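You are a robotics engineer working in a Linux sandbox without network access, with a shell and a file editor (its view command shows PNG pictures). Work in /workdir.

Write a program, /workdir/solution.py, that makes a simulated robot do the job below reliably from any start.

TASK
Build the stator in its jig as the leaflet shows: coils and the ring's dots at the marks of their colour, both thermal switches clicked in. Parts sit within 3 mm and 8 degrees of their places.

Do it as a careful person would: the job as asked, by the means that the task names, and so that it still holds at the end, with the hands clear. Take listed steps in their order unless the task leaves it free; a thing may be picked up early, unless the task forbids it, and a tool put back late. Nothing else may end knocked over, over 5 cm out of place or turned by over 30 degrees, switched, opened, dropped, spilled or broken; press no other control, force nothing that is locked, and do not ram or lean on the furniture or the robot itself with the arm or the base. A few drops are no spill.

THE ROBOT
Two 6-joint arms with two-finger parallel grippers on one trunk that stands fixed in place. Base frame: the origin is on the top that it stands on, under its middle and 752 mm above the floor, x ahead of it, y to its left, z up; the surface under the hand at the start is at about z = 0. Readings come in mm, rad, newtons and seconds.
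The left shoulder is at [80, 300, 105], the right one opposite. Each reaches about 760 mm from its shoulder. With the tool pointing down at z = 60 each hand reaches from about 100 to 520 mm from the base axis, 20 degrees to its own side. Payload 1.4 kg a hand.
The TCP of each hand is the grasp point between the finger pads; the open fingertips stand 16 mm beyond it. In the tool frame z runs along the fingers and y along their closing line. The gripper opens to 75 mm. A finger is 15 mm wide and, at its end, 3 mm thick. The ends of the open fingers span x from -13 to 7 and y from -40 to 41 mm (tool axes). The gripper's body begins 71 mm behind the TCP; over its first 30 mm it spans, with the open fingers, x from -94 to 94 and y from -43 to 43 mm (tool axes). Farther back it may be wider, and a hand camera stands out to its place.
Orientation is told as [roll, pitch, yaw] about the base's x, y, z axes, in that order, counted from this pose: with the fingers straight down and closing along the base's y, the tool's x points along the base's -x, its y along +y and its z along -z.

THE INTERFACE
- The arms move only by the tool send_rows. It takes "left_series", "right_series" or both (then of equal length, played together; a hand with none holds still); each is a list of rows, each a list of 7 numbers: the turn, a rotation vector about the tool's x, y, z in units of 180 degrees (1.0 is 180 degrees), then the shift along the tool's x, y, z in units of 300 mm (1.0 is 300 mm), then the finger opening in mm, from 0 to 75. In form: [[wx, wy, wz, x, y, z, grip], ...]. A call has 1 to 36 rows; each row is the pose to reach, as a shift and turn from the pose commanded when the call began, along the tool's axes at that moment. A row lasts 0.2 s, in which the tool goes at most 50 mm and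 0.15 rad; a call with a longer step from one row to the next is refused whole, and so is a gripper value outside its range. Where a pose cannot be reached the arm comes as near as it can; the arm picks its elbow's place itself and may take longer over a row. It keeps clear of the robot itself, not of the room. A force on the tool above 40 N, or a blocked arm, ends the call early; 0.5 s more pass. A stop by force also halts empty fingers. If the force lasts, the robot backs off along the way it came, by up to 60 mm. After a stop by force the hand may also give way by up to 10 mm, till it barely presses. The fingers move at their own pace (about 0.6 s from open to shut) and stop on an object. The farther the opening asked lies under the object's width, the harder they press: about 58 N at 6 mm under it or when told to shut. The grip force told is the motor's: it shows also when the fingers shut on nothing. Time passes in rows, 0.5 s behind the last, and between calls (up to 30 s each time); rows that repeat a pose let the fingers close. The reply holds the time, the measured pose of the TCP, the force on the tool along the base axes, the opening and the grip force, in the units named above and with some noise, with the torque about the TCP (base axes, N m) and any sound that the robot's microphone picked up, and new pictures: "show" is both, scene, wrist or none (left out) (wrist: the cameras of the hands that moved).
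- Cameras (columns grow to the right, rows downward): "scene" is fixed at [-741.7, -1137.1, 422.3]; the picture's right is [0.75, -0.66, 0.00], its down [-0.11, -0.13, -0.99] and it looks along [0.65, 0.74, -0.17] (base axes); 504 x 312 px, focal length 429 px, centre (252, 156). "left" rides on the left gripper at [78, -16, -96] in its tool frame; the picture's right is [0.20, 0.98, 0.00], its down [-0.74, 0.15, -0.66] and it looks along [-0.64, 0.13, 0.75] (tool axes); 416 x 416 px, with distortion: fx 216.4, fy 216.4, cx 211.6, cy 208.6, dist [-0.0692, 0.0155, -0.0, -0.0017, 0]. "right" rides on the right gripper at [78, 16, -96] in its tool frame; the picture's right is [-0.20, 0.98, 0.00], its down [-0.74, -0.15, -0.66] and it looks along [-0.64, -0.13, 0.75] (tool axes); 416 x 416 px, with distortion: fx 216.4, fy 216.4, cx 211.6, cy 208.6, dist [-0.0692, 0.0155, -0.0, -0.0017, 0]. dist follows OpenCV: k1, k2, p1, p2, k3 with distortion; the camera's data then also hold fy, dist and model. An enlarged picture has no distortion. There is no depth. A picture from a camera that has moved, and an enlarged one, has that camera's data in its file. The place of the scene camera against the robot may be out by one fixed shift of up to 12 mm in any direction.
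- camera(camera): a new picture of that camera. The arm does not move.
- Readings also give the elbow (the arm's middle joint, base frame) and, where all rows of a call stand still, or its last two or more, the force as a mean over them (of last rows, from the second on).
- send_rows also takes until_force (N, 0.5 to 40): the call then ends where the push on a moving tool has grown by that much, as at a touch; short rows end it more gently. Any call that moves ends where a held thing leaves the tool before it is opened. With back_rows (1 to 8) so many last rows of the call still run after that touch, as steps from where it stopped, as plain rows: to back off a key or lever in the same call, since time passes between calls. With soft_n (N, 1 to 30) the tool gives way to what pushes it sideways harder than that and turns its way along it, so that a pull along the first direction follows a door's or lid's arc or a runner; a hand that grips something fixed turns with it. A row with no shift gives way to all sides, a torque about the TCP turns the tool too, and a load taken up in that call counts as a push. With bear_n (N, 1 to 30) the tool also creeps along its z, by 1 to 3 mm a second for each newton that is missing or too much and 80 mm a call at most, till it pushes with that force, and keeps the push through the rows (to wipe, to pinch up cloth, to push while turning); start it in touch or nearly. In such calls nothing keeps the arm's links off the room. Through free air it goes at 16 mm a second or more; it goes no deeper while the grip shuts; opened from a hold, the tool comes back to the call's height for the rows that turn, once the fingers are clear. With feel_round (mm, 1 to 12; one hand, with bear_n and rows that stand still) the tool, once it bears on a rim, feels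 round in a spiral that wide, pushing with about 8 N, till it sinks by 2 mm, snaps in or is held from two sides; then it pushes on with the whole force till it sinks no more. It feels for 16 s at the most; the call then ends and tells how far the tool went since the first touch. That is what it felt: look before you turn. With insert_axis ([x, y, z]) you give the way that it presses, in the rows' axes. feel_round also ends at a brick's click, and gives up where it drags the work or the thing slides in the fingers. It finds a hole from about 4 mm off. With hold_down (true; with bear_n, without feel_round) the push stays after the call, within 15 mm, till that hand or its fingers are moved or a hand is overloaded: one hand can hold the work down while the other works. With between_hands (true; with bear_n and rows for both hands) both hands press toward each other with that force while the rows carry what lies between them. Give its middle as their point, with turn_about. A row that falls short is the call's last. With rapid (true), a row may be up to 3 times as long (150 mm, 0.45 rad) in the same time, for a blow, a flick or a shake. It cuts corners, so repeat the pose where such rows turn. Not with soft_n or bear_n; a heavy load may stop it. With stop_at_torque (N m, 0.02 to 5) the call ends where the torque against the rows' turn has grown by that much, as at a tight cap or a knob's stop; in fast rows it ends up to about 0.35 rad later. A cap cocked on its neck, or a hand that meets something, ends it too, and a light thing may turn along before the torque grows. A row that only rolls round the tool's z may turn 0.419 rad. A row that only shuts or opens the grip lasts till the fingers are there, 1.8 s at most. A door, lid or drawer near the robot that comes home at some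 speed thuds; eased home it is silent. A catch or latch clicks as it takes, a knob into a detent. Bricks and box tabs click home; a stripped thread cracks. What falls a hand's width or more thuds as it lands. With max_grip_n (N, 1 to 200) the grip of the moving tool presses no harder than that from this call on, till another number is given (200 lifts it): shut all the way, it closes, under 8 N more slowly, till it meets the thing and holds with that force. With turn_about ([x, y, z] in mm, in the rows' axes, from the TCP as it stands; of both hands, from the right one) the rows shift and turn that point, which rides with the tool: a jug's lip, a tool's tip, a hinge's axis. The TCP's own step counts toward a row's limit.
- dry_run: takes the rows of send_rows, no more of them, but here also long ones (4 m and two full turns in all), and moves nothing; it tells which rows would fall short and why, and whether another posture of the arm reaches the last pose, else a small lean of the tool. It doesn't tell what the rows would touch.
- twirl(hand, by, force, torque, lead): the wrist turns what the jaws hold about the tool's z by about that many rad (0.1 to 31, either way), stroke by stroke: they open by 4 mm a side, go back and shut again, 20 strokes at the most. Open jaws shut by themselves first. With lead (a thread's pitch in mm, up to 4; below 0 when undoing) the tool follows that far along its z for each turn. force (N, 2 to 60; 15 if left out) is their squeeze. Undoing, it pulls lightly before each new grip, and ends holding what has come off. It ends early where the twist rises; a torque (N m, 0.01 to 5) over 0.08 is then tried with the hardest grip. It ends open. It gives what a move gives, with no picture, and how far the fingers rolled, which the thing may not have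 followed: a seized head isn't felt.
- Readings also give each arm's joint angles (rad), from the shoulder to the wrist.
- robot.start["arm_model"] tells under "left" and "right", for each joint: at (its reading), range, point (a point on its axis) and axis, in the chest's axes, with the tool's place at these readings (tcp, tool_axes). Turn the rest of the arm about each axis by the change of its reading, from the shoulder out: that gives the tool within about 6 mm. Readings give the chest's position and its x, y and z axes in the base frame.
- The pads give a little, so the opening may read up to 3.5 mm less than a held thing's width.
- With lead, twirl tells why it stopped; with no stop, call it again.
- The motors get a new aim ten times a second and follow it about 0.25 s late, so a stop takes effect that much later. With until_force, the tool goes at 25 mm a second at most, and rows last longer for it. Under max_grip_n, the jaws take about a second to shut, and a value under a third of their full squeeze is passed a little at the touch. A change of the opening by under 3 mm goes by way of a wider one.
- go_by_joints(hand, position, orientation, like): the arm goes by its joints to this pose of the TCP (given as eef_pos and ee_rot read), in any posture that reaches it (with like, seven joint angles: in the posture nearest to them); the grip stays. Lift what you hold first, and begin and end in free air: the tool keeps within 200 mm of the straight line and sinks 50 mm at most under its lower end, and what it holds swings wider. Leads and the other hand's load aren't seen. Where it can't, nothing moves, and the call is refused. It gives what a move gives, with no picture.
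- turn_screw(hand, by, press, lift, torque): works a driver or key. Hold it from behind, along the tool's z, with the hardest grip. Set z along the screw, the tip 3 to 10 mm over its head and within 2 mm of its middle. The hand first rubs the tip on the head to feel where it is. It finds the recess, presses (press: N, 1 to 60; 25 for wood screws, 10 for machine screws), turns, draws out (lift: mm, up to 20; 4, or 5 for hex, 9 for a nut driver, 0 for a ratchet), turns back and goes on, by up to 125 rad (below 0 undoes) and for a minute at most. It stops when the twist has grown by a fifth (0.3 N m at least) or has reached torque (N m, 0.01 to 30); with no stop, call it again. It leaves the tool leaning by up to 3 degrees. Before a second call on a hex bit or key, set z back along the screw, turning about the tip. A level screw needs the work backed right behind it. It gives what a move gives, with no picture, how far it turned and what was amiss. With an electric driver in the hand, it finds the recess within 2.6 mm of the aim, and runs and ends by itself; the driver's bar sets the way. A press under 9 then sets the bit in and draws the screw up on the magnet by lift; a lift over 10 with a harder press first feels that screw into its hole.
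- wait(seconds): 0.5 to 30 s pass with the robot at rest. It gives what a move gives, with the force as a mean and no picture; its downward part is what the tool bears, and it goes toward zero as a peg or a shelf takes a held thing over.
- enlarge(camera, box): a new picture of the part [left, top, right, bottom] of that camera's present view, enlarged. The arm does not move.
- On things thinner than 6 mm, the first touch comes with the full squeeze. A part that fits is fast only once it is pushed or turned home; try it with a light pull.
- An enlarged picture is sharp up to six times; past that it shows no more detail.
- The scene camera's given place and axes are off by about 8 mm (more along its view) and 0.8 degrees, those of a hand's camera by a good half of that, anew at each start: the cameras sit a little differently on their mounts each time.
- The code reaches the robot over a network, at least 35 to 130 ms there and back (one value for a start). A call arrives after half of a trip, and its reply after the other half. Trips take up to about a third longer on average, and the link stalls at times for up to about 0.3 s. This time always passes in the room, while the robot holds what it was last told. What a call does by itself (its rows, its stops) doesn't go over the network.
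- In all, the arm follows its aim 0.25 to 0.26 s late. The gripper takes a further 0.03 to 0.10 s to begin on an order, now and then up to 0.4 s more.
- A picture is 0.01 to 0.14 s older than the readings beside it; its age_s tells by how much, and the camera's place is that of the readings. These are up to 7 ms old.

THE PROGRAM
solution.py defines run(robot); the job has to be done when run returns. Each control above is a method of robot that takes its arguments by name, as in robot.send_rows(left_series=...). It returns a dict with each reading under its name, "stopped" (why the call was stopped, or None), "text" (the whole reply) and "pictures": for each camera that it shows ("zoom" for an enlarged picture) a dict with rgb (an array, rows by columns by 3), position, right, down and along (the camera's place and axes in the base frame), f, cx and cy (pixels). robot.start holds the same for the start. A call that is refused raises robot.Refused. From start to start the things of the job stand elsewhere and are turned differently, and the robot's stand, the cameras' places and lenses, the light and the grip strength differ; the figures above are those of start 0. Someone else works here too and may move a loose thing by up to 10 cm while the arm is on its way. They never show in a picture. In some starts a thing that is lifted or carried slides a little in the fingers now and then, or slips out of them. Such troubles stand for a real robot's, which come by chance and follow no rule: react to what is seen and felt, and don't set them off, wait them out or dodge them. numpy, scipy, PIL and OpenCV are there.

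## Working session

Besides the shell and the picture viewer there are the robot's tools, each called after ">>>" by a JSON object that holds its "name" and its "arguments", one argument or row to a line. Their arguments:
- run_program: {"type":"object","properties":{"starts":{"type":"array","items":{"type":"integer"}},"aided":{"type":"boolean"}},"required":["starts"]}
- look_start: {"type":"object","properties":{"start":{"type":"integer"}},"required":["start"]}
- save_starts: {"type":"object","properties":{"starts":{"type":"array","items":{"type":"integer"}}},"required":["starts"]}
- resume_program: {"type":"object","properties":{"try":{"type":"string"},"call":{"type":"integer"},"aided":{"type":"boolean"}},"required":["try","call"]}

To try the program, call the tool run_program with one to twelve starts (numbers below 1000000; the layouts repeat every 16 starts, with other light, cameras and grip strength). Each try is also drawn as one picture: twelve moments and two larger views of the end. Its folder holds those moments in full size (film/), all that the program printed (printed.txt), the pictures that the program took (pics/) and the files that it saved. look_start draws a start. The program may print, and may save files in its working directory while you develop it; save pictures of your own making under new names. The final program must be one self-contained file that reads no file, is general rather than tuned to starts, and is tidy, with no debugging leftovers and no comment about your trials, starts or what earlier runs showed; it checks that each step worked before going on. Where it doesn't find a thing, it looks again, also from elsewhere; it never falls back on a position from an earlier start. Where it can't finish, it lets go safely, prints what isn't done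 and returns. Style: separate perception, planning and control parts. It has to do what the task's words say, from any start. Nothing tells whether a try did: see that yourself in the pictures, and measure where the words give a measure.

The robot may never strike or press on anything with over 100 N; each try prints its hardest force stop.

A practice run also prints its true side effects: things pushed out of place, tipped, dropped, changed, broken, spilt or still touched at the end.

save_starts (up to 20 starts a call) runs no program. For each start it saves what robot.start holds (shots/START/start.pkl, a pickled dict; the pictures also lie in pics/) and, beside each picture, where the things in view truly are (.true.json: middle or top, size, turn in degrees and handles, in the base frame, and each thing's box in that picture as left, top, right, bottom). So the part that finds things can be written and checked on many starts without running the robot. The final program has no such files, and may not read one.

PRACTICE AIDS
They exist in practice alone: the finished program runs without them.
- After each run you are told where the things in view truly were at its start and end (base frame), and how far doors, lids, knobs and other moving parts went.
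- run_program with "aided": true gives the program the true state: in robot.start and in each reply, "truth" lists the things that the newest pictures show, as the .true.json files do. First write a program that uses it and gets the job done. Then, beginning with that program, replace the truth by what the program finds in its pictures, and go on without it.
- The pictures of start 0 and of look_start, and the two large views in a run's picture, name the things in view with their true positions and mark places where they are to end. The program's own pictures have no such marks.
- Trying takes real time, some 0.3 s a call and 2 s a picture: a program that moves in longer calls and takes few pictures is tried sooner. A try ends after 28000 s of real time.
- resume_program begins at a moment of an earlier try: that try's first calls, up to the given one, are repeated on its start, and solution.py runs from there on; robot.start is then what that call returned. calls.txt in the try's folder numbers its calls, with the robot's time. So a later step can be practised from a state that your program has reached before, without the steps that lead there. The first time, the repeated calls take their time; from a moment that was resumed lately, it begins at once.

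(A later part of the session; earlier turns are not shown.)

```bash
cd /workdir && cat src/d_perception.py
```

```text
# ======================================================================================
# Perception
# ======================================================================================

class Picture:
    """A white-balanced picture with the true pose of its camera."""

    def __init__(self, data, pose, balance):
        self.rgb = data['rgb'].astype(np.float32) * np.float32(balance)
        self.pose, self.eye = pose, pose[:3, 3]
        self.f, self.middle = data['f'], np.array([data['cx'], data['cy']]) - 0.5
        self.distortion = np.array(data.get('dist', np.zeros(5)), float)
        self.size = np.array(self.rgb.shape[1::-1])

    def project(self, points):
        """Pixels of world points; points behind or far beside the camera land far outside."""
        local = apply(inverse(self.pose), points)
        ahead = np.hypot(local[..., 0], local[..., 1]) < 1.7 * local[..., 2]
        x, y = (local[..., k] / np.where(ahead, local[..., 2], 1e9) for k in (0, 1))
        k1, k2, p1, p2, k3 = self.distortion
        r2 = x * x + y * y
        gain = 1 + r2 * (k1 + r2 * (k2 + r2 * k3))
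        bent = np.stack([x * gain + 2 * p1 * x * y + p2 * (r2 + 2 * x * x),
                         y * gain + p1 * (r2 + 2 * y * y) + 2 * p2 * x * y], -1)
        return np.where(ahead[..., None], bent * self.f + self.middle, -1e4)

    def inside(self, pixels, margin=0.0):
        return ((pixels >= margin) & (pixels <= self.size - 1 - margin)).all(-1)

    def rays(self, pixels):
        flat = (np.asarray(pixels, float).reshape(-1, 1, 2) - self.middle) / self.f
        flat = cv2.undistortPointsIter(flat, np.eye(3), self.distortion, None, None, (3, 20, 1e-6))[:, 0]
        return unit(np.c_[flat, np.ones(len(flat))]) @ self.pose[:3, :3].T

    def on_level(self, pixels, height):
        rays = self.rays(pixels)
        return self.eye + rays * ((height - self.eye[2]) / np.minimum(rays[:, 2:], -1e-3))

    def scale(self, point):
        """Pixels per mm at a point."""
        return self.f / max(20.0, (point - self.eye) @ self.pose[:3, 2])

    def sample(self, pixels):
        pixels = pixels.astype(np.float32)
        return cv2.remap(self.rgb, pixels[..., 0], pixels[..., 1], cv2.INTER_LINEAR, borderMode=cv2.BORDER_REPLICATE)


def camera_reading(data):
    left, _, right = np.linalg.svd(np.array([data['right'], data['down'], data['along']]).T)
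    return frame(left @ right, data['position'])


def white_balance(pictures):
    """Channel gains that give the bench, which fills most of the upper part of a view, its usual colour."""
    pixels = np.vstack([data['rgb'][:170:4, ::4].reshape(-1, 3) for data in pictures]).astype(float)
    bench = np.median(pixels, axis=0)
    for _ in range(3):
        bench = np.median(pixels[abs(np.log((pixels + 5) / (bench + 5))).max(1) < 0.35], axis=0)
    return ALBEDO[0] / bench


def colour_masks(rgb):
    hue, saturation, value = cv2.split(cv2.cvtColor(rgb, cv2.COLOR_RGB2HSV))
    vivid = (saturation > 0.52) & (value > 50)
    return {'red': vivid & ((hue < 8) | (hue > 335)), 'orange': vivid & (hue >= 8) & (hue < 30) & (value > 95),
            'yellow': vivid & (hue > 36) & (hue < 64) & (saturation > 0.6), 'blue': vivid & (hue > 214) & (hue < 250),
            'green': (saturation > 0.3) & (value > 45) & (hue > 125) & (hue < 178),
            'dark': (value < 72) & (saturation < 0.35) | (value < 140) & (saturation < 0.19),
            'white': (value > 150) & (saturation < 0.18),
            'bench': (value > 85) & (value < 215) & (saturation > 0.19) & (saturation < 0.4) & (hue > 20) & (hue < 60)}


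def blobs(picture, mask, height, least, most):
    """Pixel and place of each patch of a mask whose area at that height lies within the bounds (mm^2)."""
    _, _, stats, centres = cv2.connectedComponentsWithStats(mask.astype(np.uint8))
    found = []
    for count, pixel in zip(stats[1:, cv2.CC_STAT_AREA], centres[1:]):
        if count >= 10:
            point = picture.on_level(pixel, height)[0]
            sight = unit(point - picture.eye)
            if sight[2] < -0.35 and least < count / picture.scale(point) ** 2 * (sight @ picture.pose[:3, 2]) < most:
                found.append((pixel, point))
    return found


# ---- Fitting a body's edges to a picture ----

def visible_edges(picture, scene, count):
    """Edge samples of the first bodies of a scene that show with contrast: point, pixel, normal, step in colour."""
    points, tangents = [], []
    for body, pose in scene[:count]:
        facing = np.einsum('nij,nj->ni', body.faces, body.points - apply(inverse(pose), picture.eye)).min(1) < 0
        points.append(apply(pose, body.points[facing]))
        tangents.append(body.tangents[facing] @ pose[:3, :3].T)
    points, tangents = np.vstack(points), np.vstack(tangents)
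    shown = picture.inside(picture.project(points), 4)
    points, tangents = points[shown], tangents[shown]
    sights = unit(points - picture.eye)
    across = np.cross(sights, tangents)
    aside = unit(across) / picture.f
    reach, paints, normals, _ = cast(scene, picture.eye, np.vstack([sights, unit(sights + aside), unit(sights - aside)]))
    (_, one, other), (_, face, next_face) = np.split(paints, 3), np.split(normals, 3)
    steps = ALBEDO[one] - ALBEDO[other]
    faint = np.linalg.norm(steps, axis=1) < 45  # which side is brighter then depends on the light
    steps[faint] = ALBEDO[one[faint]]
    keep = ((reach[:len(points)] > np.linalg.norm(points - picture.eye, axis=1) - 0.3) & (np.linalg.norm(across, axis=1) > 0.25)
            & ((one != other) | CREASED[one] & ((face * next_face).sum(1) < 0.5)))
    points, pixels = points[keep], picture.project(points[keep])
    along = picture.project(points + 0.1 * tangents[keep]) - pixels
    normals = unit(along[:, ::-1] * (1, -1))
    normals *= np.sign(((picture.project(points + 0.1 * across[keep]) - pixels) * normals).sum(1))[:, None]
    return points, pixels, normals, steps[keep], faint[keep]


def seek_edges(picture, pixels, normals, steps, faint, span):
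    """Offset along each normal, within a span of pixels, of the expected step in colour, and its strength."""
    offsets = np.arange(-np.ceil(2 * span) - 6, np.ceil(2 * span) + 7) / 2
    line = pixels[:, None] + normals[:, None] * offsets[:, None]
    profile = sum(picture.sample(line + side * normals[:, None, ::-1] * (1, -1)) for side in (-1, 0, 1)) / 3
    taps = np.arange(-4, 5)
    kernel = taps * np.exp(-taps ** 2 / 5.0)
    slope = np.lib.stride_tricks.sliding_window_view(profile, 9, axis=1) @ (2 * kernel / abs(kernel).sum())
    offsets = offsets[5:-5]
    strength = np.einsum('nsc,nc->ns', slope, unit(steps))
    strength[faint] = abs(strength[faint])
    likeness = (strength / (np.linalg.norm(slope, axis=2) + 1e-6))[:, 1:-1]
    before, here, after = strength[:, :-2], strength[:, 1:-1], strength[:, 2:]
    merit = ((here >= before) & (here > after) & (likeness > 0.5)) * here * likeness * np.exp(-0.75 * (offsets / span) ** 2)
    best = np.arange(len(pixels)), merit.argmax(1)
    finer = (before[best] - after[best]) / np.minimum(before[best] - 2 * here[best] + after[best], -1e-6)
    return offsets[best[1]] + np.clip(finer / 4, -0.5, 0.5), np.where(merit[best] > 0, here[best], 0)


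def fit_edges(views, prior, spans):
    """Finds the small motion that lays bodies onto their edges in the pictures.

    A view is (picture, origin, moving bodies posed in that origin, other bodies). Each pass searches
    one span (mm). Returns the motion in the origin's axes, its information and the share of edges met.
    """
    twist, information, share = np.zeros(6), prior, 0.0
    for span in spans:
        rows = []
        for picture, origin, movers, others in views:
            origin = origin @ from_twist(twist)
            scene = [(body, origin @ pose) for body, pose in movers] + others
            points, pixels, normals, steps, faint = visible_edges(picture, scene, len(movers))
            if len(points) < 8:
                continue
            scale = picture.scale(points.mean(0))
            width = max(1.5, span * scale)
            offset, strength = seek_edges(picture, pixels, normals, steps, faint, width)
            slope = np.stack([((picture.project(points + 0.01 * axis) - pixels) * normals).sum(1) / 0.01
                              for axis in origin[:3, :3].T], 1)
            rows.append(np.c_[slope, np.cross(apply(inverse(origin), points), slope), offset, strength,
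                              np.where(faint, 0.3, 1), np.tile((width, np.hypot(0.3, 0.07 * scale)), (len(points), 1))])
        if not rows:
            return np.eye(4), prior, 0.0
        rows = np.vstack(rows)
        slopes, (offsets, strengths, worth, widths, slack) = rows[:, :6], rows[:, 6:].T
        trust = worth * np.minimum(strengths / 12, 1) / slack ** 2 * min(1.0, 80 * len(views) / worth.sum())
        step = np.zeros(6)
        for divisor in (2, 3, 4, 5, 5):
            weights = trust / (1 + ((offsets - slopes @ step) * divisor / widths) ** 2) * np.minimum(1, 3 / widths)
            information = prior + (slopes.T * weights) @ slopes
            step = np.linalg.solve(information, (slopes.T * weights) @ offsets - prior @ twist)
        twist = to_twist(from_twist(twist) @ from_twist(step))
        share = np.average((strengths > 2.5) & (abs(offsets - slopes @ step) < 3 * slack), weights=worth)
    return from_twist(twist), information, share


# ---- Matching a body's colours to a picture ----

def tint(rgb):
    """Red against green, blue against green, and brightness, each as a logarithm."""
    level = np.log(rgb + 20)
    return np.stack([level[..., 0] - level[..., 1], level[..., 2] - level[..., 1], level.mean(-1)], -1)


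def paint_evidence(tints, paint):
    """How much better than the bench a paint explains each pixel, from -1 to 1."""
    def likeness(k):
        return np.exp(-np.square((tints - tint(ALBEDO[k])) / STRAY[k]).sum(-1) / 8)
    return likeness(paint) - likeness(0)


def match_poses(picture, bodies, poses, point, span, others):
    """Slides each pose of some bodies over the picture, up to a span (mm) round a point.

    Returns (merit, pose) pairs, the best first; the poses keep their height.
    """
    centre = np.mean([apply(pose, body.centre) for body, pose in bodies], axis=0)
    radius = max(np.linalg.norm(apply(pose, body.centre) - centre) + body.radius for body, pose in bodies)
    cell = min(radius / 20, 2.5)
    half, extra = int(radius / cell) + 2, int(span / cell) + 1
    aim = np.array([point[0], point[1], apply(poses[0], centre)[2]])
    sight = unit(aim - picture.eye)
    right = unit(np.cross(picture.pose[:3, 1], sight))
    steps = np.arange(-half - extra, half + extra + 1) * cell
    grid = aim + steps[None, :, None] * right + steps[:, None, None] * np.cross(sight, right)
    pixels, rays = picture.project(grid), unit(grid - picture.eye)
    free = cast(others, picture.eye, rays.reshape(-1, 3))[0].reshape(grid.shape[:2]) > np.linalg.norm(aim - picture.eye)
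    tints = tint(picture.sample(pixels))
    evidence = {paint: np.float32(paint_evidence(tints, paint) - 0.1) * (free & picture.inside(pixels))
                for paint in {paint for body, _ in bodies for _, paint, *_ in body.solids}}
    inner, found = rays[extra:-extra, extra:-extra], []
    for pose in poses:
        middle = apply(pose, centre)
        pose = shift(*(aim + sight * (middle[2] - aim[2]) / sight[2] - middle)) @ pose
        paints = cast([(body, pose @ own) for body, own in bodies], picture.eye, inner.reshape(-1, 3))[1]
        paints = paints.reshape(inner.shape[:2])
        merit = sum(cv2.matchTemplate(evidence[paint], np.float32(paints == paint), cv2.TM_CCORR) for paint in evidence)
        row, column = np.unravel_index(merit.argmax(), merit.shape)
        ray = rays[row + half, column + half]
        place = picture.eye + ray * (middle[2] - picture.eye[2]) / min(ray[2], -0.05)
        found.append((merit[row, column], shift(*(place - apply(pose, centre))) @ pose))
    return sorted(found, key=lambda entry: -entry[0])


def colour_agreement(picture, bodies, others):
    """How well the bodies' paints show where they should (up to 1), and the share of them that is in sight."""
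    corners = np.vstack([apply(pose, body.corners) for body, pose in bodies])
    centre = corners.mean(0)
    sight = unit(centre - picture.eye)
    right = unit(np.cross(picture.pose[:3, 1], sight))
    steps = np.linspace(-1, 1, 40) * np.linalg.norm(corners - centre, axis=1).max()
    grid = (centre + steps[None, :, None] * right + steps[:, None, None] * np.cross(sight, right)).reshape(-1, 3)
    rays, pixels = unit(grid - picture.eye), picture.project(grid)
    reach, paints, _, owners = cast(bodies, picture.eye, rays)
    shown = (owners >= 0) & picture.inside(pixels) & (reach <= cast(others, picture.eye, rays)[0])
    if shown.sum() < 10:
        return 0.0, 0.0
    evidence = paint_evidence(tint(picture.sample(pixels[None, shown])[0]), paints[shown])
    ideal = paint_evidence(tint(ALBEDO[paints[shown]]), paints[shown])
    return evidence.sum() / ideal.sum(), shown.sum() / np.sum(owners >= 0)


def locate(picture, bodies, poses, point, span, others):
    """The pose, among some on the bench, in which bodies show near a point, and how sure that is (0 to 1)."""
    results, tried = [], []
    for _, pose in match_poses(picture, bodies, poses, point, span, others):
        if len(tried) < 4 and all(angle_between(pose, other) > 14 * DEG for other in tried):
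            tried.append(pose)
            pose, share = settle(picture, bodies, pose, others)
            agreement, shown = colour_agreement(picture, [(body, pose @ own) for body, own in bodies], others)
            results.append((share * np.clip(agreement / 0.55, 0, 1) * min(1, shown / 0.5), pose))
    sureness, pose = max(results, key=lambda entry: entry[0])
    return pose, sureness


def settle(picture, bodies, pose, others, spans=(3, 2, 1.2, 0.8, 0.6)):
    """Refines the pose of bodies that rest on something level; returns it and the share of edges met."""
    origin = shift(*apply(pose, bodies[0][0].centre))
    movers = [(body, inverse(origin) @ pose @ own) for body, own in bodies]
    motion, _, share = fit_edges([(picture, origin, movers, others)], certainty(10, 10, 2.5, .007, .007, .3), spans)
    return origin @ motion @ inverse(origin) @ pose, share


# ---- The jig, the hand and the leaflet ----

def mark_hexagons(picture):
    """Poses and mark colours of what looks like the jig's ring of six marks, the fullest first."""
    masks = colour_masks(picture.rgb)
    spots = [(k, pixel, point) for k, colour in enumerate(COLOURS)
             for pixel, point in blobs(picture, masks[colour], PLATE_TOP, 50, 290)]
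    marks = prism(circle(MARK_RADIUS, 6), 0, 0)[:6]
    found = {}
    for (first, _, a), (second, _, b) in itertools.permutations(spots, 2):
        if first == second or abs(apart(a, b) / MARK_RADIUS - 1) > 0.25:
            continue
        centre = a + spin(Z, 60 * DEG) @ (b - a)
        colours = [(first + k * (second - first)) % 3 for k in range(6)]
        pairs = [(k, n) for k in range(6) for n, (colour, _, point) in enumerate(spots)
                 if colour == colours[k] and apart(point, centre + turned(a - centre, 60 * k)) < 16]
        if len({k for k, _ in pairs}) == len(pairs) >= 4:
            pose = shift(*centre) @ turn(Z, np.arctan2(*(a - centre)[1::-1]))
            found[frozenset(n for _, n in pairs)] = pairs, pose, tuple(COLOURS[colour] for colour in colours)
    for pairs, pose, colours in sorted(found.values(), key=lambda entry: -len(entry[0]))[:4]:
        local, pixels = marks[[k for k, _ in pairs]], np.array([spots[n][1] for _, n in pairs])
        for _ in range(5):
            now = picture.project(apply(pose, local))
            slope = np.stack([(picture.project(apply(pose @ from_twist(1e-3 * axis), local)) - now).ravel() / 1e-3
                              for axis in np.eye(6)], 1)
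            step = np.linalg.solve(slope.T @ slope + certainty(30, 30, 10, .05, .05, .3), slope.T @ (pixels - now).ravel())
            pose = pose @ from_twist(step)
        if pose[2, 2] > np.cos(15 * DEG) and abs(pose[2, 3] - PLATE_TOP) < 45:
            yield pose, colours


def find_jig(picture, expected=None):
    """(sureness, pose, mark colours, information) of the empty jig in a picture, or None.

    expected: its pose and mark colours as far as they are known.
    """
    results = []
    for pose, colours in mark_hexagons(picture):
        for k in range(6):
            marks, start = colours[k:] + colours[:k], pose @ turn(Z, 60 * k * DEG)
            if marks[0] == 'red' and (expected is None or marks == expected[1] and angle_between(start, expected[0]) < 30 * DEG):
                view = picture, start, [(jig_body(marks), np.eye(4))], picture.hand
                motion, information, share = fit_edges([view], certainty(10, 10, 10, .1, .1, .1), (3, 1.5, 0.7, 0.5))
                agreement, _ = colour_agreement(picture, [(jig_body(marks), start @ motion)], picture.hand)
                if share > 0.6:
                    results.append((share * agreement, start @ motion, marks, information))
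    return max(results, key=lambda entry: entry[0], default=None)


def fit_mount(shots, mount):
    """The camera's pose in the frame of the fingers, from pictures of them as (picture, opening)."""
    views = [(picture, picture.pose @ inverse(mount), hand_scene(np.eye(4), opening), []) for picture, opening in shots]
    motion, _, share = fit_edges(views, certainty(5, 5, 5, .006, .006, .006), (10, 8, 6, 4, 3, 2, 1.2, 0.8, 0.8))
    return inverse(motion) @ mount, share


def find_leaflet(pictures):
    """The leaflet as a tent on the line where white meets the bench: (body, pose), or None."""
    feet = []
    for picture in pictures:
        masks = colour_masks(picture.rgb)
        white = cv2.morphologyEx(np.uint8(masks['white']), cv2.MORPH_OPEN, np.ones((5, 5)))
        rim = cv2.dilate(white, np.ones((3, 3))) > white
        rows, columns = np.nonzero(rim & (cv2.dilate(np.uint8(masks['bench']), np.ones((5, 5))) > 0))
        if len(rows):
            points = picture.on_level(np.c_[columns, rows], 0)
            nearer = picture.project(points - 12 * unit((points - picture.eye) * (1, 1, 0)))
            nearer = np.clip(nearer, 0, picture.size - 1).astype(int)
            points = points[masks['bench'][nearer[:, 1], nearer[:, 0]], :2]
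            feet.append(np.unique((points / 3).round(), axis=0) * 3)
    feet = np.vstack(feet + [np.zeros((0, 2))])
    feet = feet[(np.hypot(*feet.T) > 330) & (np.hypot(*feet.T) < 850)]
    best = 40, None, None
    for angle in np.arange(-90, 90, 1.5) * DEG:
        out = feet @ (np.cos(angle), np.sin(angle))
        counts = np.convolve(np.histogram(out, np.arange(340, 760, 4))[0], np.ones(3), 'same')
        if counts.max() > best[0]:
            best = counts.max(), angle, 342 + 4 * counts.argmax()
    if best[1] is None:
        return None
    pose = turn(Z, best[1]) @ shift(best[2])
    local = apply(inverse(pose), np.c_[feet, np.zeros(len(feet))])
    low, high = np.percentile(local[abs(local[:, 0]) < 6, 1], (1, 99))
    tent = [(x, y, z) for x, z in ((0, 0), (96, 268), (193, 0)) for y in (min(low, high - 425), max(high, low + 425))]
    return Body([(np.array(tent), 'white', 0)]), pose


# ---- Loose things ----

def dark_outlines(picture, hand):
    """Places where the yoke or the wedge rack may stand: ('yoke' or 'rack', point, heading)."""
    steps = np.arange(-520, 521, 5.0)
    grid = picture.eye * (1, 1, 0) + np.stack([*np.meshgrid(steps, steps), np.full((len(steps),) * 2, 15)], -1)
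    pixels, rays = picture.project(grid), unit(grid - picture.eye)
    seen = picture.inside(pixels) & (rays[..., 2] < -0.42)
    seen[seen] = cast(hand, picture.eye, rays[seen])[3] < 0
    masks = colour_masks(picture.sample(pixels))
    x, y = np.meshgrid(steps[72:-72], steps[72:-72])

    def share(mask, region, unseen):
        return cv2.filter2D(np.float32(np.where(seen, mask, unseen)), -1, np.float32(region / region.sum()),
                            borderType=cv2.BORDER_CONSTANT)

    radius = np.hypot(x, y)
    merits = [('yoke', 0.0, share(masks['dark'], abs(radius - 47) < 7, 0.4) - share(masks['dark'], abs(radius - 80) < 12, 0.2)
               - 0.3 * share(masks['dark'], radius < 18, 0.5))]
    for angle in np.arange(0, 180, 7.5) * DEG:
        across, along = abs(x * np.cos(angle) + y * np.sin(angle)), abs(y * np.cos(angle) - x * np.sin(angle))
        bar = (across < 18) & (along < 120)
        merits.append(('rack', angle, share(masks['dark'] | masks['white'], bar, 0.4)
                       - share(masks['dark'], (across < 60) & (along < 150) & ((across > 30) | (along > 130)), 0.2)
                       - np.maximum(share(masks['white'], bar, 0) - 0.35, 0) * 2))
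    for kind in ('yoke', 'rack'):
        _, angle, merit = max((entry for entry in merits if entry[0] == kind), key=lambda entry: entry[2].max())
        if merit.max() > 0.5:
            yield kind, grid[np.unravel_index(merit.argmax(), merit.shape)], angle


def colour_patches(picture):
    """Places where a coil (named by its colour), the ring or a switch may stand: (kind, point)."""
    masks = colour_masks(picture.rgb)
    green = cv2.morphologyEx(np.uint8(masks['green']), cv2.MORPH_CLOSE, np.ones((3, 3)))
    found = [('ring', point) for _, point in blobs(picture, green, 14, 800, 6000)]
    found += [(colour, point) for colour in COLOURS for _, point in blobs(picture, masks[colour], 42, 110, 2000)]
    return found + [('switch', point) for _, point in blobs(picture, masks['orange'], 17, 50, 450)]
```

```bash
cd /workdir && for f in dev/rec.py dev/tail0.py dev/do.py dev/x2.py dev/x3.py dev/x4.py dev/x5.py dev/sl.py dev/ed.py dev/show.py dev/pf2.py dev/mont.py; do echo "### $f"; cat $f; done; ls; ls runs
```

```text
### dev/rec.py
import pickle,io
def _names():
    d={'YOKE':YOKE,'WEDGE':WEDGE,'SWITCH':SWITCH,'RACK':RACK,'PALM':PALM,'WRIST':WRIST,'MAST':MAST,'FINGERS[1]':FINGERS[1],'FINGERS[-1]':FINGERS[-1]}
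    d.update({'COILS[%r]'%c:COILS[c] for c in COLOURS})
    for p in itertools.permutations(COLOURS): d['jig_body(%r)'%(p*2,)]=jig_body(p*2);d['ring_body(%r)'%(p*2,)]=ring_body(p*2)
    return {id(b):n for n,b in d.items()}
_N={}
class _P(pickle.Pickler):
    def persistent_id(s,o):
        if isinstance(o,Body):
            if not _N: _N.update(_names())
            return ('B',_N.get(id(o)) or 'Body([(np.array(%r),"white",0)])'%o.corners.tolist())
        if isinstance(o,Picture):
            d=dict(o.__dict__);raw=d['data']['rgb'];d['bal']=d.pop('rgb').mean((0,1))/raw.mean((0,1))
            d['data']=dict(d['data'],rgb=cv2.imencode('.png',raw)[1]);return ('P',d)
        if isinstance(o,Part): return ('T',dict(o.__dict__))
class _U(pickle.Unpickler):
    def persistent_load(s,p):
        if p[0]=='B': return eval(p[1])
        if p[0]=='T': o=Part.__new__(Part);o.__dict__.update(p[1]);return o
        d=p[1];d['data']['rgb']=cv2.imdecode(d['data']['rgb'],1);o=Picture(d['data'],d['pose'],d['bal']);o.__dict__.update(d);return o
def records(path,name=None):
    f=open(path+'/rec.pkl','rb')
    while True:
        try: h=pickle.load(f)
        except EOFError: return
        if name is None or h[0]==name: yield h[:2]+tuple(_U(io.BytesIO(h[2])).load())
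def record(name,counter):
    f=globals()[name]
    def g(*a,**k):
        r=f(*a,**k);b=io.BytesIO();_P(b).dump((a,k,r))
        with open('rec.pkl','ab') as o: pickle.dump((name,counter(),b.getvalue()),o)
        return r
    globals()[name]=g
### dev/tail0.py
import pickle, time, os, sys
np.set_printoptions(precision=2,suppress=True,linewidth=200)
class Log:
    def __init__(s,robot): s.r=robot; s.start=robot.start; s.log=[]; s.Refused=robot.Refused; s.n=0
    def __getattr__(s,n):
        def f(**k):
            s.n+=1; r=getattr(s.r,n)(**k); s.log.append((n,k,{a:b for a,b in r.items() if a!='pictures'})); return r
        return f
_fit=fit_edges;DBG=[]
def overlay(picture,scene,count,text=''):
    im=np.clip(picture.rgb[...,::-1]*1.2,0,255).astype(np.uint8).copy()
    if count:
        for u in visible_edges(picture,scene,count)[1]: cv2.circle(im,tuple((u*16).round().astype(int).tolist()),11,(0,255,0),-1,cv2.LINE_AA,4)
    cv2.putText(im,text,(3,14),0,0.5,(0,255,255),1)
    return im
def dump(cell,name):
    b=cell.bench
    S=dict(jig=b.jig,marks=b.marks,rack=b.rack and b.rack[1],leaflet=b.leaflet and (b.leaflet[0].corners,b.leaflet[1]),
      parts=[{k:v for k,v in p.__dict__.items() if k!='body'} for p in b.parts],
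      loads={s:a.load and (b.parts.index(a.load[0]),a.load[1]) for s,a in cell.arms.items()},
      arms={s:({k:v for k,v in a.__dict__.items() if k not in('robot','model','reply','load')},a.model.__dict__,{k:v for k,v in a.reply.items() if k!='pictures'}) for s,a in cell.arms.items()})
    pickle.dump(S,open(name,'wb'))
def restore(robot,name):
    S=pickle.load(open(name,'rb'));cell=Cell.__new__(Cell);b=cell.bench=Bench();cell.arms={};cell.dismissed=[]
    b.jig,b.marks=S['jig'],S['marks'];b.rack=None if S['rack'] is None else (RACK,S['rack'])
    b.leaflet=S['leaflet'] and (Body([(S['leaflet'][0],'white',0)]),S['leaflet'][1])
    for d in S['parts']:
        p=Part(d['kind'],cell.body_of(d['kind']),d['pose']);p.__dict__.update(d);b.parts.append(p)
    for s,(d,m,r) in S['arms'].items():
        a=cell.arms[s]=Arm.__new__(Arm);a.__dict__.update(d);a.robot=robot;a.reply=r;a.model=ArmModel.__new__(ArmModel);a.model.__dict__.update(m)
        l=S.get('loads',{}).get(s);a.load=l and (b.parts[l[0]],l[1])
    return cell
_print=print
def print(*a):
    with open('out.txt','a') as f: _print(*[round(float(x),2) if isinstance(x,(float,np.floating)) else x for x in a],file=f)
def tw(p): return to_twist(p)*(1,1,1,57.3,57.3,57.3)
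### dev/do.py
def forces(arm):
    r=arm.reply;s=arm.side
    return np.array(r[s+'_contact_force']),[l for l in r['text'].split('\n') if 'sound' in l or 'click' in l or 'thud' in l]
def do(cell,robot,kind,m=None):
    b=cell.bench;models={s:a.model for s,a in cell.arms.items()}
    held=m;m=m or cheapest_move(models,b,b.loose(kind),b.seats(kind));arm=cell.arms[m.side];part=arm.load[0] if held else m.part
    print('==',kind,m.side,m.cost,robot.n)
    if not held: cell.pick(arm,part,m.grip)
    dump(cell,'state%d.pkl'%robot.n)
    top=m.goal@shift(z=max(b.ceiling(part)-m.goal[2,3]-6,part.sort.way_in[0][2,3]))
    cell.travel(arm,reach(arm.model,top@inverse(arm.load[1]),20*DEG,arm.load[1][:3,3]),shake=2)
    cell.check_hold(arm)
    at=top
    for offset in part.sort.way_in:
        motion,tool=cell.register(arm)
        arm.slide(motion@at@inverse(arm.load[1]),motion@m.goal@offset@inverse(arm.load[1]),pace=6);at=m.goal@offset
        motion=cell.line_up(arm,at,0.6,shake=1.5)
    dump(cell,'state%d.pkl'%robot.n)
    seat=motion@m.goal@inverse(arm.load[1])
    arm.slide(motion@at@inverse(arm.load[1]),seat)
    print('slid',tw(inverse(motion@m.goal)@arm.tool@arm.load[1]),forces(arm))
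    q=arm.joints_for(seat);point=arm.load[1][:3,3]
    arm.play([arm.holding(q,0.5)]*2+[arm.holding(q,0)+arm.pushing(q,point,-part.sort.push*Z)+SHAKE*(-1)**(k//2) for k in range(8)]+[arm.holding(q,0)+arm.pushing(q,point,-part.sort.push*Z)])
    print('pushed',tw(inverse(motion@m.goal)@arm.tool@arm.load[1]),forces(arm))
    cell.check_hold(arm)
    motion,tool=cell.register(arm);print('seen',tw(inverse(motion@m.goal)@tool@arm.load[1]))
    q=arm.joints
    arm.play([arm.holding(q,0)]*3);part.pose=m.goal;part.seated=True;arm.load=None
    arm.set_fingers(m.grip.width+5)
    start=arm.tool;arm.go([arm.joints_for(shift(z=z)@start) for z in (5,12,20,30)])
    motion,tool=cell.register(arm)
    picture=arm.look(part.centre,2*part.body.radius+20)
    origin=motion@part.pose
    mo,_,share=fit_edges([(picture,origin,[(part.body,np.eye(4))],picture.hand+[(bb,motion@p) for bb,p in b.low_things(part)])],certainty(1,1,3,.01,.01,.03),(3,1.5,.8,.6))
    print('seated',share,tw(mo));part.pose=part.pose@mo
    dump(cell,'state%d.pkl'%robot.n)
### dev/x2.py
def run(robot):
    robot=Log(robot);t=time.process_time()
    H=[];_play=Arm.play
    def play(s,*a,**k):
        _play(s,*a,**k);H.append((s.side,s.command,s.joints,s.reply[s.side+'_contact_force'],s.reply[s.side+'_wrist_torque']))
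    Arm.play=play
    for n in ('locate',): record(n,lambda:robot.n)
    cell=Cell(robot);cell.set_up();print('setup',robot.n,time.process_time()-t)
    cell.survey();print('survey',robot.n,time.process_time()-t,cell.missing())
    dump(cell,'state%d.pkl'%robot.n);pickle.dump(H,open('H.pkl','wb'))
    _print(cell.missing(),robot.n,time.process_time()-t)
### dev/x3.py
def forces(arm):
    r=arm.reply;s=arm.side
    return np.array(r[s+'_contact_force']),[l for l in r['text'].split('\n') if 'sound' in l or 'click' in l or 'thud' in l]
def do(cell,robot,kind):
    b=cell.bench;models={s:a.model for s,a in cell.arms.items()}
    m=cheapest_move(models,b,b.loose(kind),b.seats(kind));arm=cell.arms[m.side];part=m.part
    print('==',kind,m.side,m.cost,robot.n)
    cell.pick(arm,part,m.grip)
    dump(cell,'state%d.pkl'%robot.n)
    top=m.goal@shift(z=max(b.ceiling(part)-m.goal[2,3]-6,part.sort.way_in[0][2,3]))
    cell.travel(arm,reach(arm.model,top@inverse(arm.load[1]),20*DEG,arm.load[1][:3,3]),shake=2)
    cell.check_hold(arm)
    at=top
    for offset in part.sort.way_in:
        motion,tool=cell.register(arm)
        arm.slide(motion@at@inverse(arm.load[1]),motion@m.goal@offset@inverse(arm.load[1]),pace=6);at=m.goal@offset
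        motion=cell.line_up(arm,at,0.6,shake=1.5)
    dump(cell,'state%d.pkl'%robot.n)
    seat=motion@m.goal@inverse(arm.load[1])
    arm.slide(motion@at@inverse(arm.load[1]),seat)
    print('slid',tw(inverse(motion@m.goal)@arm.tool@arm.load[1]),forces(arm))
    q=arm.joints_for(seat);point=arm.load[1][:3,3]
    arm.play([arm.holding(q,0.5)]*2+[arm.holding(q,0)+arm.pushing(q,point,-part.sort.push*Z)+SHAKE*(-1)**(k//2) for k in range(8)]+[arm.holding(q,0)+arm.pushing(q,point,-part.sort.push*Z)])
    print('pushed',tw(inverse(motion@m.goal)@arm.tool@arm.load[1]),forces(arm))
    cell.check_hold(arm)
    motion,tool=cell.register(arm);print('seen',tw(inverse(motion@m.goal)@tool@arm.load[1]))
    q=arm.joints
    arm.play([arm.holding(q,0)]*3);part.pose=m.goal;part.seated=True;arm.load=None
    arm.set_fingers(m.grip.width+5)
    start=arm.tool;arm.go([arm.joints_for(shift(z=z)@start) for z in (5,12,20,30)])
    motion,tool=cell.register(arm)
    picture=arm.look(part.centre,2*part.body.radius+20)
    origin=motion@part.pose
    mo,_,share=fit_edges([(picture,origin,[(part.body,np.eye(4))],picture.hand+[(bb,motion@p) for bb,p in b.low_things(part)])],certainty(1,1,3,.01,.01,.03),(3,1.5,.8,.6))
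    print('seated',share,tw(mo));part.pose=part.pose@mo
    dump(cell,'state%d.pkl'%robot.n)
def run(robot):
    robot=Log(robot);robot.n=104;cell=restore(robot,'/workdir/runs/013_start0/state104.pkl')
    record('fit_edges',lambda:robot.n)
    for kind in ('yoke','red'): do(cell,robot,kind)
### dev/x4.py
def feel(arm,**k):
    t=arm.reply['t'];t0=time.time()
    try: arm.play([arm.command]*3,insert_axis=(-Z@arm.tool[:3,:3]).tolist(),**k)
    except Failure as e: print(str(e)[:150])
    print(round(arm.reply['t']-t,1),round(time.time()-t0,1),[l[:200] for l in arm.reply['text'].split('\n') if not l.startswith(('left','right','chest','t:','stopped'))])
def run(robot):
    robot=Log(robot);robot.n=162
    cell=restore(robot,'/workdir/runs/019_start0/state162.pkl');b=cell.bench;arm=cell.arms['left'];yoke=b.seated('yoke')
    yoke.pose=shift(*yoke.pose[:2,3],16.6)@turn(Z,heading(yoke.pose));arm.droop*=0
    cell.check_hold(arm);cell.register(arm,yoke);cell.register(arm,yoke)
    seat=min(b.seats('red'),key=lambda s:apart(s[:3,3],arm.tool[:3,3]));H=inverse(arm.load[1])
    def state(tag,see=False):
        w,tool=cell.register(arm,yoke) if see else (np.eye(4),arm.tool)
        print(tag,tw(inverse(w@seat)@tool@arm.load[1]),forces(arm)[0]@seat[:3,:3],(arm.command-arm.joints)/DEG)
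    Q=lambda *o:arm.joints_for(seat@shift(*o)@H)
    arm.go([Q(-1.5,0,z) for z in (36,32,28,24)])
    for dx,dy,n,r in ((0,2,6,4),(0,-2,6,4),(-2,2,6,4),(-2,-2,6,4),(0,3.5,6,5),(0,-3.5,6,5),(0,1.5,4,3),(0,-1.5,4,3),(-1,2,8,6),(-1,-2,8,6)):
        print('-- feel',dx,dy,n,r)
        arm.go([Q(dx,dy,23)],shake=1.6);state('above',1)
        feel(arm,bear_n=n,feel_round=r);state('end',1)
        arm.go([Q(0,0,z) for z in (5,10,15,20,25)])
    cell.check_hold(arm)
### dev/x5.py
def snap(picture,part): return None
def run(robot):
    robot=Log(robot);robot.n=104
    record('snap',lambda:robot.n)
    cell=restore(robot,'/workdir/runs/013_start0/state104.pkl');b=cell.bench
    for side,kinds in (('left',('red','yellow')),('right',('switch','wedge'))):
        arm=cell.arms[side]
        for kind in kinds:
          for part in b.loose(kind)[:1 if kind=='wedge' else 2]:
            c=part.centre;n=0
            for az,slope,dist in ((-100,0.1,175),(-50,0.55,200),(-25,-0.2,175),(0,0.8,230),(25,0.1,175),(50,0.6,200),(100,0.1,175)):
                tool=looking_at(arm.model,c,dist,bearing_to(side,c)+az*DEG,slope)
                for up in (0,15,30,45):
                    q=arm.model.joints(shift(z=up)@tool)
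                    if is_roomy(arm.model,b,q,4):
                        try: cell.travel(arm,q,75)
                        except Failure: break
                        snap(arm.look(c,2*part.body.radius+14),part);n+=1;break
            print(kind,n)
        cell.park(arm)
### dev/sl.py
import glob,pickle,sys,time,json,os
for _f in sorted(glob.glob('/workdir/src/[a-h]_*.py')): exec(compile(open(_f).read(),_f,'exec'))
sys.path.insert(0,'/workdir/dev')
from mont import mont
np.set_printoptions(precision=2,suppress=True,linewidth=200)
def overlay(picture,scene,count,scale=1,text='',gain=1.2):
    im=cv2.resize(np.clip(picture.rgb[...,::-1]*gain,0,255).astype(np.uint8),None,fx=scale,fy=scale,interpolation=cv2.INTER_CUBIC)
    if count:
        for u in visible_edges(picture,scene,count)[1]: cv2.circle(im,tuple((((u+0.5)*scale-0.5)*16).round().astype(int).tolist()),11,(0,255,0),-1,cv2.LINE_AA,4)
    cv2.putText(im,text,(3,14),0,0.5,(0,255,255),1)
    return im
def reading(r,s): return frame(Rotation.from_euler('xyz',r[s+'_ee_rot']).as_matrix()@DOWN,r[s+'_eef_pos'])
exec(open('/workdir/dev/rec.py').read())
def ov(picture,scene,count,text,crop=1):
    im=np.clip(picture.rgb[...,::-1]*1.25,0,255).astype(np.uint8).copy()
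    P,u,n,s,f=visible_edges(picture,scene,count);sc=picture.scale(P.mean(0));off,g=seek_edges(picture,u,n,s,f,max(1.5,0.6*sc));ok=(g>2.5)&(abs(off)<3*np.hypot(.3,.07*sc))
    c=u.mean(0);h=max(60,int(abs(u-c).max()*1.15));k=400/(2*h)
    im=cv2.warpAffine(im,np.array([[k,0,200-k*c[0]],[0,k,200-k*c[1]]]),(400,400),flags=cv2.INTER_CUBIC)
    for p,o in zip((u-c)*k+200,ok): cv2.circle(im,tuple((p*16).round().astype(int).tolist()),14,(0,255,0) if o else (255,0,255),-1,cv2.LINE_AA,4)
    cv2.putText(im,text,(3,14),0,0.5,(0,255,255),1);return im
exec(open('/workdir/dev/tail0.py').read().replace('def overlay','def overlay_').replace('_print=print\ndef print','def _unused'))
### dev/ed.py
import re
def sub(f,a,b):
    f='/workdir/src/'+f;s=open(f).read();assert s.count(a)==1,(f,s.count(a),a);open(f,'w').write(s.replace(a,b))
def redef(f,name,text,indent=''):
    """replace a def/class (at that indent) by text"""
    f='/workdir/src/'+f;s=open(f).read()
    m=re.search(r'^%s(def|class) %s\b.*\n(?:(?:%s[ ].*)?\n)*'%(indent,name,indent),s,re.M);assert m,name
    old=m.group(0);tail='\n'*(len(old)-len(old.rstrip('\n')))
    open(f,'w').write(s[:m.start()]+(text.strip('\n')+tail if text else '')+s[m.end():])
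def add(f,text):
    f='/workdir/src/'+f;s=open(f).read();open(f,'w').write(s.rstrip('\n')+'\n\n'+('' if text.lstrip('\n').startswith(' ') else '\n')+text.strip('\n')+'\n\n\n')
### dev/show.py
exec(open('/workdir/dev/sl.py').read())
run=sys.argv[1];calls=eval(sys.argv[2]);cols=int(sys.argv[3]) if len(sys.argv)>3 else 3;ims=[]
for name,n,a,k,r in records('/workdir/runs/'+run,'fit_edges'):
    if n in calls:
        picture,origin,movers,others=a[0][0]
        try: ims.append(ov(picture,[(b,origin@r[0]@p) for b,p in movers]+others,len(movers),'%d %.2f'%(n,r[2])))
        except Exception as e: ims.append(np.clip(picture.rgb[:400,:400,::-1],0,255).astype(np.uint8))
mont(ims[:12],'/workdir/pics/m.png',cols,float(sys.argv[4]) if len(sys.argv)>4 else 1)
### dev/pf2.py
exec(open('/workdir/dev/sl.py').read())
from scipy.spatial import cKDTree
def pfit2(views,make,p,fixed=(),spans=(3,2,1.2,1,.8,.7,.6,.5,.5,.5,.4,.4),free_after=3,psig=1.5,osig=(20,20,.5,.002,.002,.3)):
    """views: (picture,object key,pose,others,view sigma)"""
    p=dict(p);p0=dict(p);keys=[k for k in p if k not in fixed];nk=len(keys);objs={v[1]:v[2].copy() for v in views};oi={k:i for i,k in enumerate(objs)}
    X=np.zeros((len(views),6));n=nk+6*len(objs)+6*len(views)
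    for it,span in enumerate(spans):
        S=make(p);B=Body(S);C=B.corners
        # each sample as a mix of two corners
        pairs=[]
        base=np.cumsum([0]+[len(s[0]) for s in S])
        def mix(pt,t):
            d=C-pt;al=d@t;off=np.linalg.norm(d-al[:,None]*t,axis=1);ok=off<1e-5
            for b0,b1 in zip(base,base[1:]):
                idx=[i for i in range(b0,b1) if ok[i]]
                if len(idx)>=2 and al[idx].min()<0<al[idx].max():
                    i,j=idx[al[idx].argmin()],idx[al[idx].argmax()];return i,j,-al[i]/(al[j]-al[i])
        M=np.array([mix(a,t) for a,t in zip(B.points,B.tangents)]);I,J,w=M[:,0].astype(int),M[:,1].astype(int),M[:,2:]
        dP=[]
        for k in keys: q=dict(p);q[k]+=0.01;d=(np.vstack([s[0] for s in make(q)])-C)/0.01;dP.append(d[I]*(1-w)+d[J]*w)
        dP=np.array(dP);tree=cKDTree(B.points);A=[];b=[];W=[];SC=[]
        for i,(pic,key,_,others,sig) in enumerate(views):
            T=objs[key]@from_twist(X[i]);P,u,nn,st,fa=visible_edges(pic,[(B,T)]+others,1)
            if len(P)<8: continue
            sc=pic.scale(P.mean(0));off,g=seek_edges(pic,u,nn,st,fa,max(1.5,span*sc));L=apply(inverse(T),P);idx=tree.query(L)[1]
            gr=np.stack([((pic.project(P+0.01*ax)-u)*nn).sum(1)/0.01 for ax in T[:3,:3].T],1)
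            Jt=np.c_[gr,np.cross(L,gr)];a=np.zeros((len(P),n));a[:,:nk]=np.einsum('knc,nc->nk',dP[:,idx],gr)
            o=nk+6*oi[key];a[:,o:o+6]=Jt;o=nk+6*len(objs)+6*i;a[:,o:o+6]=Jt
            A.append(a/sc);b.append(off/sc);W.append(np.minimum(g/12,1)*np.where(fa,.4,1))
        A=np.vstack(A);b=np.concatenate(b);W=np.concatenate(W)/0.25**2;x=np.zeros(n)
        pr=np.r_[np.full(nk,1/(0.01 if it<free_after else psig)),np.tile(1/np.array(osig),len(objs)),np.concatenate([1/np.array(v[4]) for v in views])]
        x0=np.r_[[p[k]-p0[k] for k in keys],np.concatenate([[0,0,T[2,3],*(to_twist(turn(Z,-heading(T))@T)[3:5]),0] for T in objs.values()]),X.ravel()]
        for c in (2,3,4,5,5):
            ww=W/(1+((b-A@x)*c/span)**2);H=(A*ww[:,None]).T@A+np.diag(pr**2);x=np.linalg.solve(H,(A*ww[:,None]).T@b-pr**2*x0)
        for k,d in zip(keys,x): p[k]+=d
        for k in objs: objs[k]=objs[k]@from_twist(x[nk+6*oi[k]:][:6])
        X+=x[nk+6*len(objs):].reshape(-1,6)
    sd=np.sqrt(np.diag(np.linalg.inv(H)))
    print('res',np.median(abs(b-A@x)[W>4]).round(3),'X sd',X.std(0)*(1,1,1,57,57,57));print(' '.join(f'{k}={p[k]:.2f}({s:.2f})' for k,s in zip(keys,sd)))
    B=Body(make(p))
    return p,[(v[0],[(B,objs[v[1]]@from_twist(x))]+v[3]) for v,x in zip(views,X)]
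### dev/mont.py
import sys,cv2,numpy as np
def mont(files,out,cols=3,scale=1.0,label=True):
    ims=[cv2.imread(f) if isinstance(f,str) else f for f in files]
    ims=[cv2.resize(i,None,fx=scale,fy=scale,interpolation=cv2.INTER_CUBIC if scale>1 else cv2.INTER_AREA) for i in ims]
    H=max(i.shape[0] for i in ims);W=max(i.shape[1] for i in ims)
    rows=(len(ims)+cols-1)//cols
    M=np.zeros((rows*H,cols*W,3),np.uint8)
    for k,i in enumerate(ims):
        y,x=(k//cols)*H,(k%cols)*W
        M[y:y+i.shape[0],x:x+i.shape[1]]=i
        if label and isinstance(files[k],str): cv2.putText(M,files[k].split('/')[-1][:-4],(x+3,y+14),0,0.45,(0,255,255),1)
    cv2.imwrite(out,M)
if __name__=='__main__':
    mont(sys.argv[3:],'pics/m.png',int(sys.argv[1]),float(sys.argv[2]))
__pycache__
dev
mk.sh
mont.py
pics
runs
shots
solution.py
src
start0
002_start0
003_start14
004_start0
005_start0
005_start16
005_start32
006_start0
007_start0
008_start0
008_start5
009_start0
009_start5
010_start0
011_start0
012_start0
012_start1
012_start14
012_start4
013_start0
013_start5
014_start0
015_start0
016_start0
017_start0
018_start0
019_start0
020_start0
021_start0
022_start0
023_start0
024_start0
```

View /workdir/start0/pics/000_scene.png

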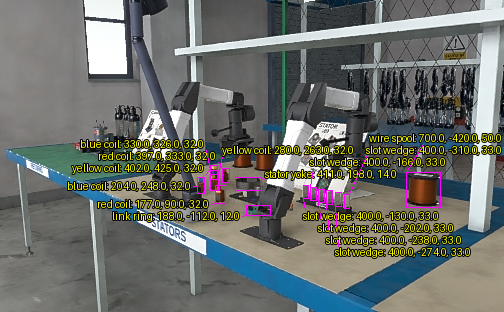

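```bash
cd /workdir; ls pics | head -50; ls shots; ls shots/0 shots/0/pics; cat shots/0/pics/000_left.true.json | head -60
```

```text
m.png
m2.png
0
1
10
11
12
13
14
15
2
3
4
5
6
7
8
9
shots/0:
pics
start.pkl

shots/0/pics:
000_left.json
000_left.png
000_left.true.json
000_right.json
000_right.png
000_right.true.json
000_scene.json
000_scene.png
000_scene.true.json
{"time_s": 0.0, "things": [{"name": "stator yoke", "centre": [411.0, 198.0, 14.0], "size": [102.0, 110.0, 28.0], "yaw": -94.0, "tilt": 0, "foot_top_z": [0.0, 28.0], "box": [34, 47, 168, 177]}, {"name": "red coil", "centre": [177.0, 90.0, 32.0], "size": [26.0, 39.0, 63.0], "yaw": 35.0, "tilt": 0, "foot_top_z": [0.0, 63.0]}, {"name": "slot wedge", "centre": [400.0, -130.0, 33.0], "size": [24.0, 5.0, 58.0], "yaw": 0.0, "tilt": 0, "foot_top_z": [4.0, 62.0]}, {"name": "yellow coil", "centre": [402.0, 425.0, 32.0], "size": [26.0, 39.0, 63.0], "yaw": 76.0, "tilt": 0, "foot_top_z": [0.0, 63.0], "box": [313, 146, 362, 194]}, {"name": "slot wedge", "centre": [400.0, -166.0, 33.0], "size": [24.0, 5.0, 58.0], "yaw": 0.0, "tilt": 0, "foot_top_z": [4.0, 62.0]}, {"name": "blue coil", "centre": [204.0, 248.0, 32.0], "size": [26.0, 39.0, 63.0], "yaw": 138.0, "tilt": 0, "foot_top_z": [0.0, 63.0]}, {"name": "slot wedge", "centre": [400.0, -202.0, 33.0], "size": [24.0, 5.0, 58.0], "yaw": 0.0, "tilt": 0, "foot_top_z": [4.0, 62.0]}, {"name": "red coil", "centre": [397.0, 333.0, 32.0], "size": [26.0, 39.0, 63.0], "yaw": -31.0, "tilt": 0, "foot_top_z": [0.0, 63.0], "box": [231, 119, 273, 169]}, {"name": "slot wedge", "centre": [400.0, -238.0, 33.0], "size": [24.0, 5.0, 58.0], "yaw": 0.0, "tilt": 0, "foot_top_z": [4.0, 62.0]}, {"name": "yellow coil", "centre": [280.0, 263.0, 32.0], "size": [26.0, 39.0, 63.0], "yaw": -1.0, "tilt": 0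, "foot_top_z": [0.0, 63.0]}, {"name": "slot wedge", "centre": [400.0, -274.0, 33.0], "size": [24.0, 5.0, 58.0], "yaw": 0.0, "tilt": 0, "foot_top_z": [4.0, 62.0]}, {"name": "blue coil", "centre": [330.0, 326.0, 32.0], "size": [26.0, 39.0, 63.0], "yaw": 78.0, "tilt": 0, "foot_top_z": [0.0, 63.0], "box": [248, 33, 303, 92]}, {"name": "slot wedge", "centre": [400.0, -310.0, 33.0], "size": [24.0, 5.0, 58.0], "yaw": 0.0, "tilt": 0, "foot_top_z": [4.0, 62.0]}, {"name": "link ring", "centre": [188.0, -112.0, 12.0], "size": [82.0, 82.0, 24.0], "yaw": -120.0, "tilt": 0, "foot_top_z": [0.0, 24.0]}, {"name": "thermal switch", "centre": [293.0, -284.0, 12.0], "size": [16.0, 8.0, 24.0], "yaw": 45.0, "tilt": 0, "foot_top_z": [0.0, 24.0]}, {"name": "wire spool", "centre": [700.0, -420.0, 50.0], "size": [108.0, 108.0, 100.0], "yaw": -82.0, "tilt": 0, "foot_top_z": [0.0, 100.0]}]}
```

```bash
cd /workdir && ls runs/002_start0/pics runs/004_start0/pics | head -80; ls runs/019_start0 runs/019_start0/film; cat runs/019_start0/printed.txt | head -30
```

```text
runs/002_start0/pics:
000_left.json
000_left.png
000_right.json
000_right.png
000_scene.json
000_scene.png

runs/004_start0/pics:
000_left.json
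000_left.png
000_right.json
000_right.png
000_scene.json
000_scene.png
004_left.json
004_left.png
086_left.json
086_left.png
087_zoom.json
087_zoom.png
088_left.json
088_left.png
090_zoom.json
090_zoom.png
091_left.json
091_left.png
092_zoom.json
092_zoom.png
093_left.json
093_left.png
095_zoom.json
095_zoom.png
096_left.json
096_left.png
097_zoom.json
097_zoom.png
098_left.json
098_left.png
100_zoom.json
100_zoom.png
runs/019_start0:
calls.txt
film
film.png
goal.pkl
out.txt
pics
printed.txt
rec.pkl
solution.py
state162.pkl

runs/019_start0/film:
00_165s.png
01_177s.png
02_189s.png
03_189s.png
04_202s.png
05_213s.png
06_227s.png
07_240s.png
08_254s.png
09_254s.png
10_268s.png
11_282s.png
```

View /workdir/start0/pics/000_left.png

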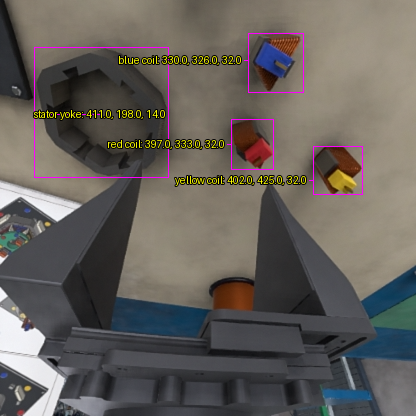

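```bash
cd /workdir && ls runs/002_start0 runs/003_start14 | head -120 | tr '\n' ' '; echo; ls runs/004_start0 | tr '\n' ' ' | cut -c1-1500; echo; cat runs/019_start0/printed.txt; tail -5 runs/019_start0/calls.txt
```

```text
runs/002_start0: pics  runs/003_start14: calls.txt film film.png pics printed.txt solution.py 
calls.txt film film.png log.pkl pics printed.txt solution.py 

158 272.5 s enlarge
159 276.9 s send_rows
160 277.0 s enlarge
161 281.4 s send_rows
162 281.6 s enlarge
```

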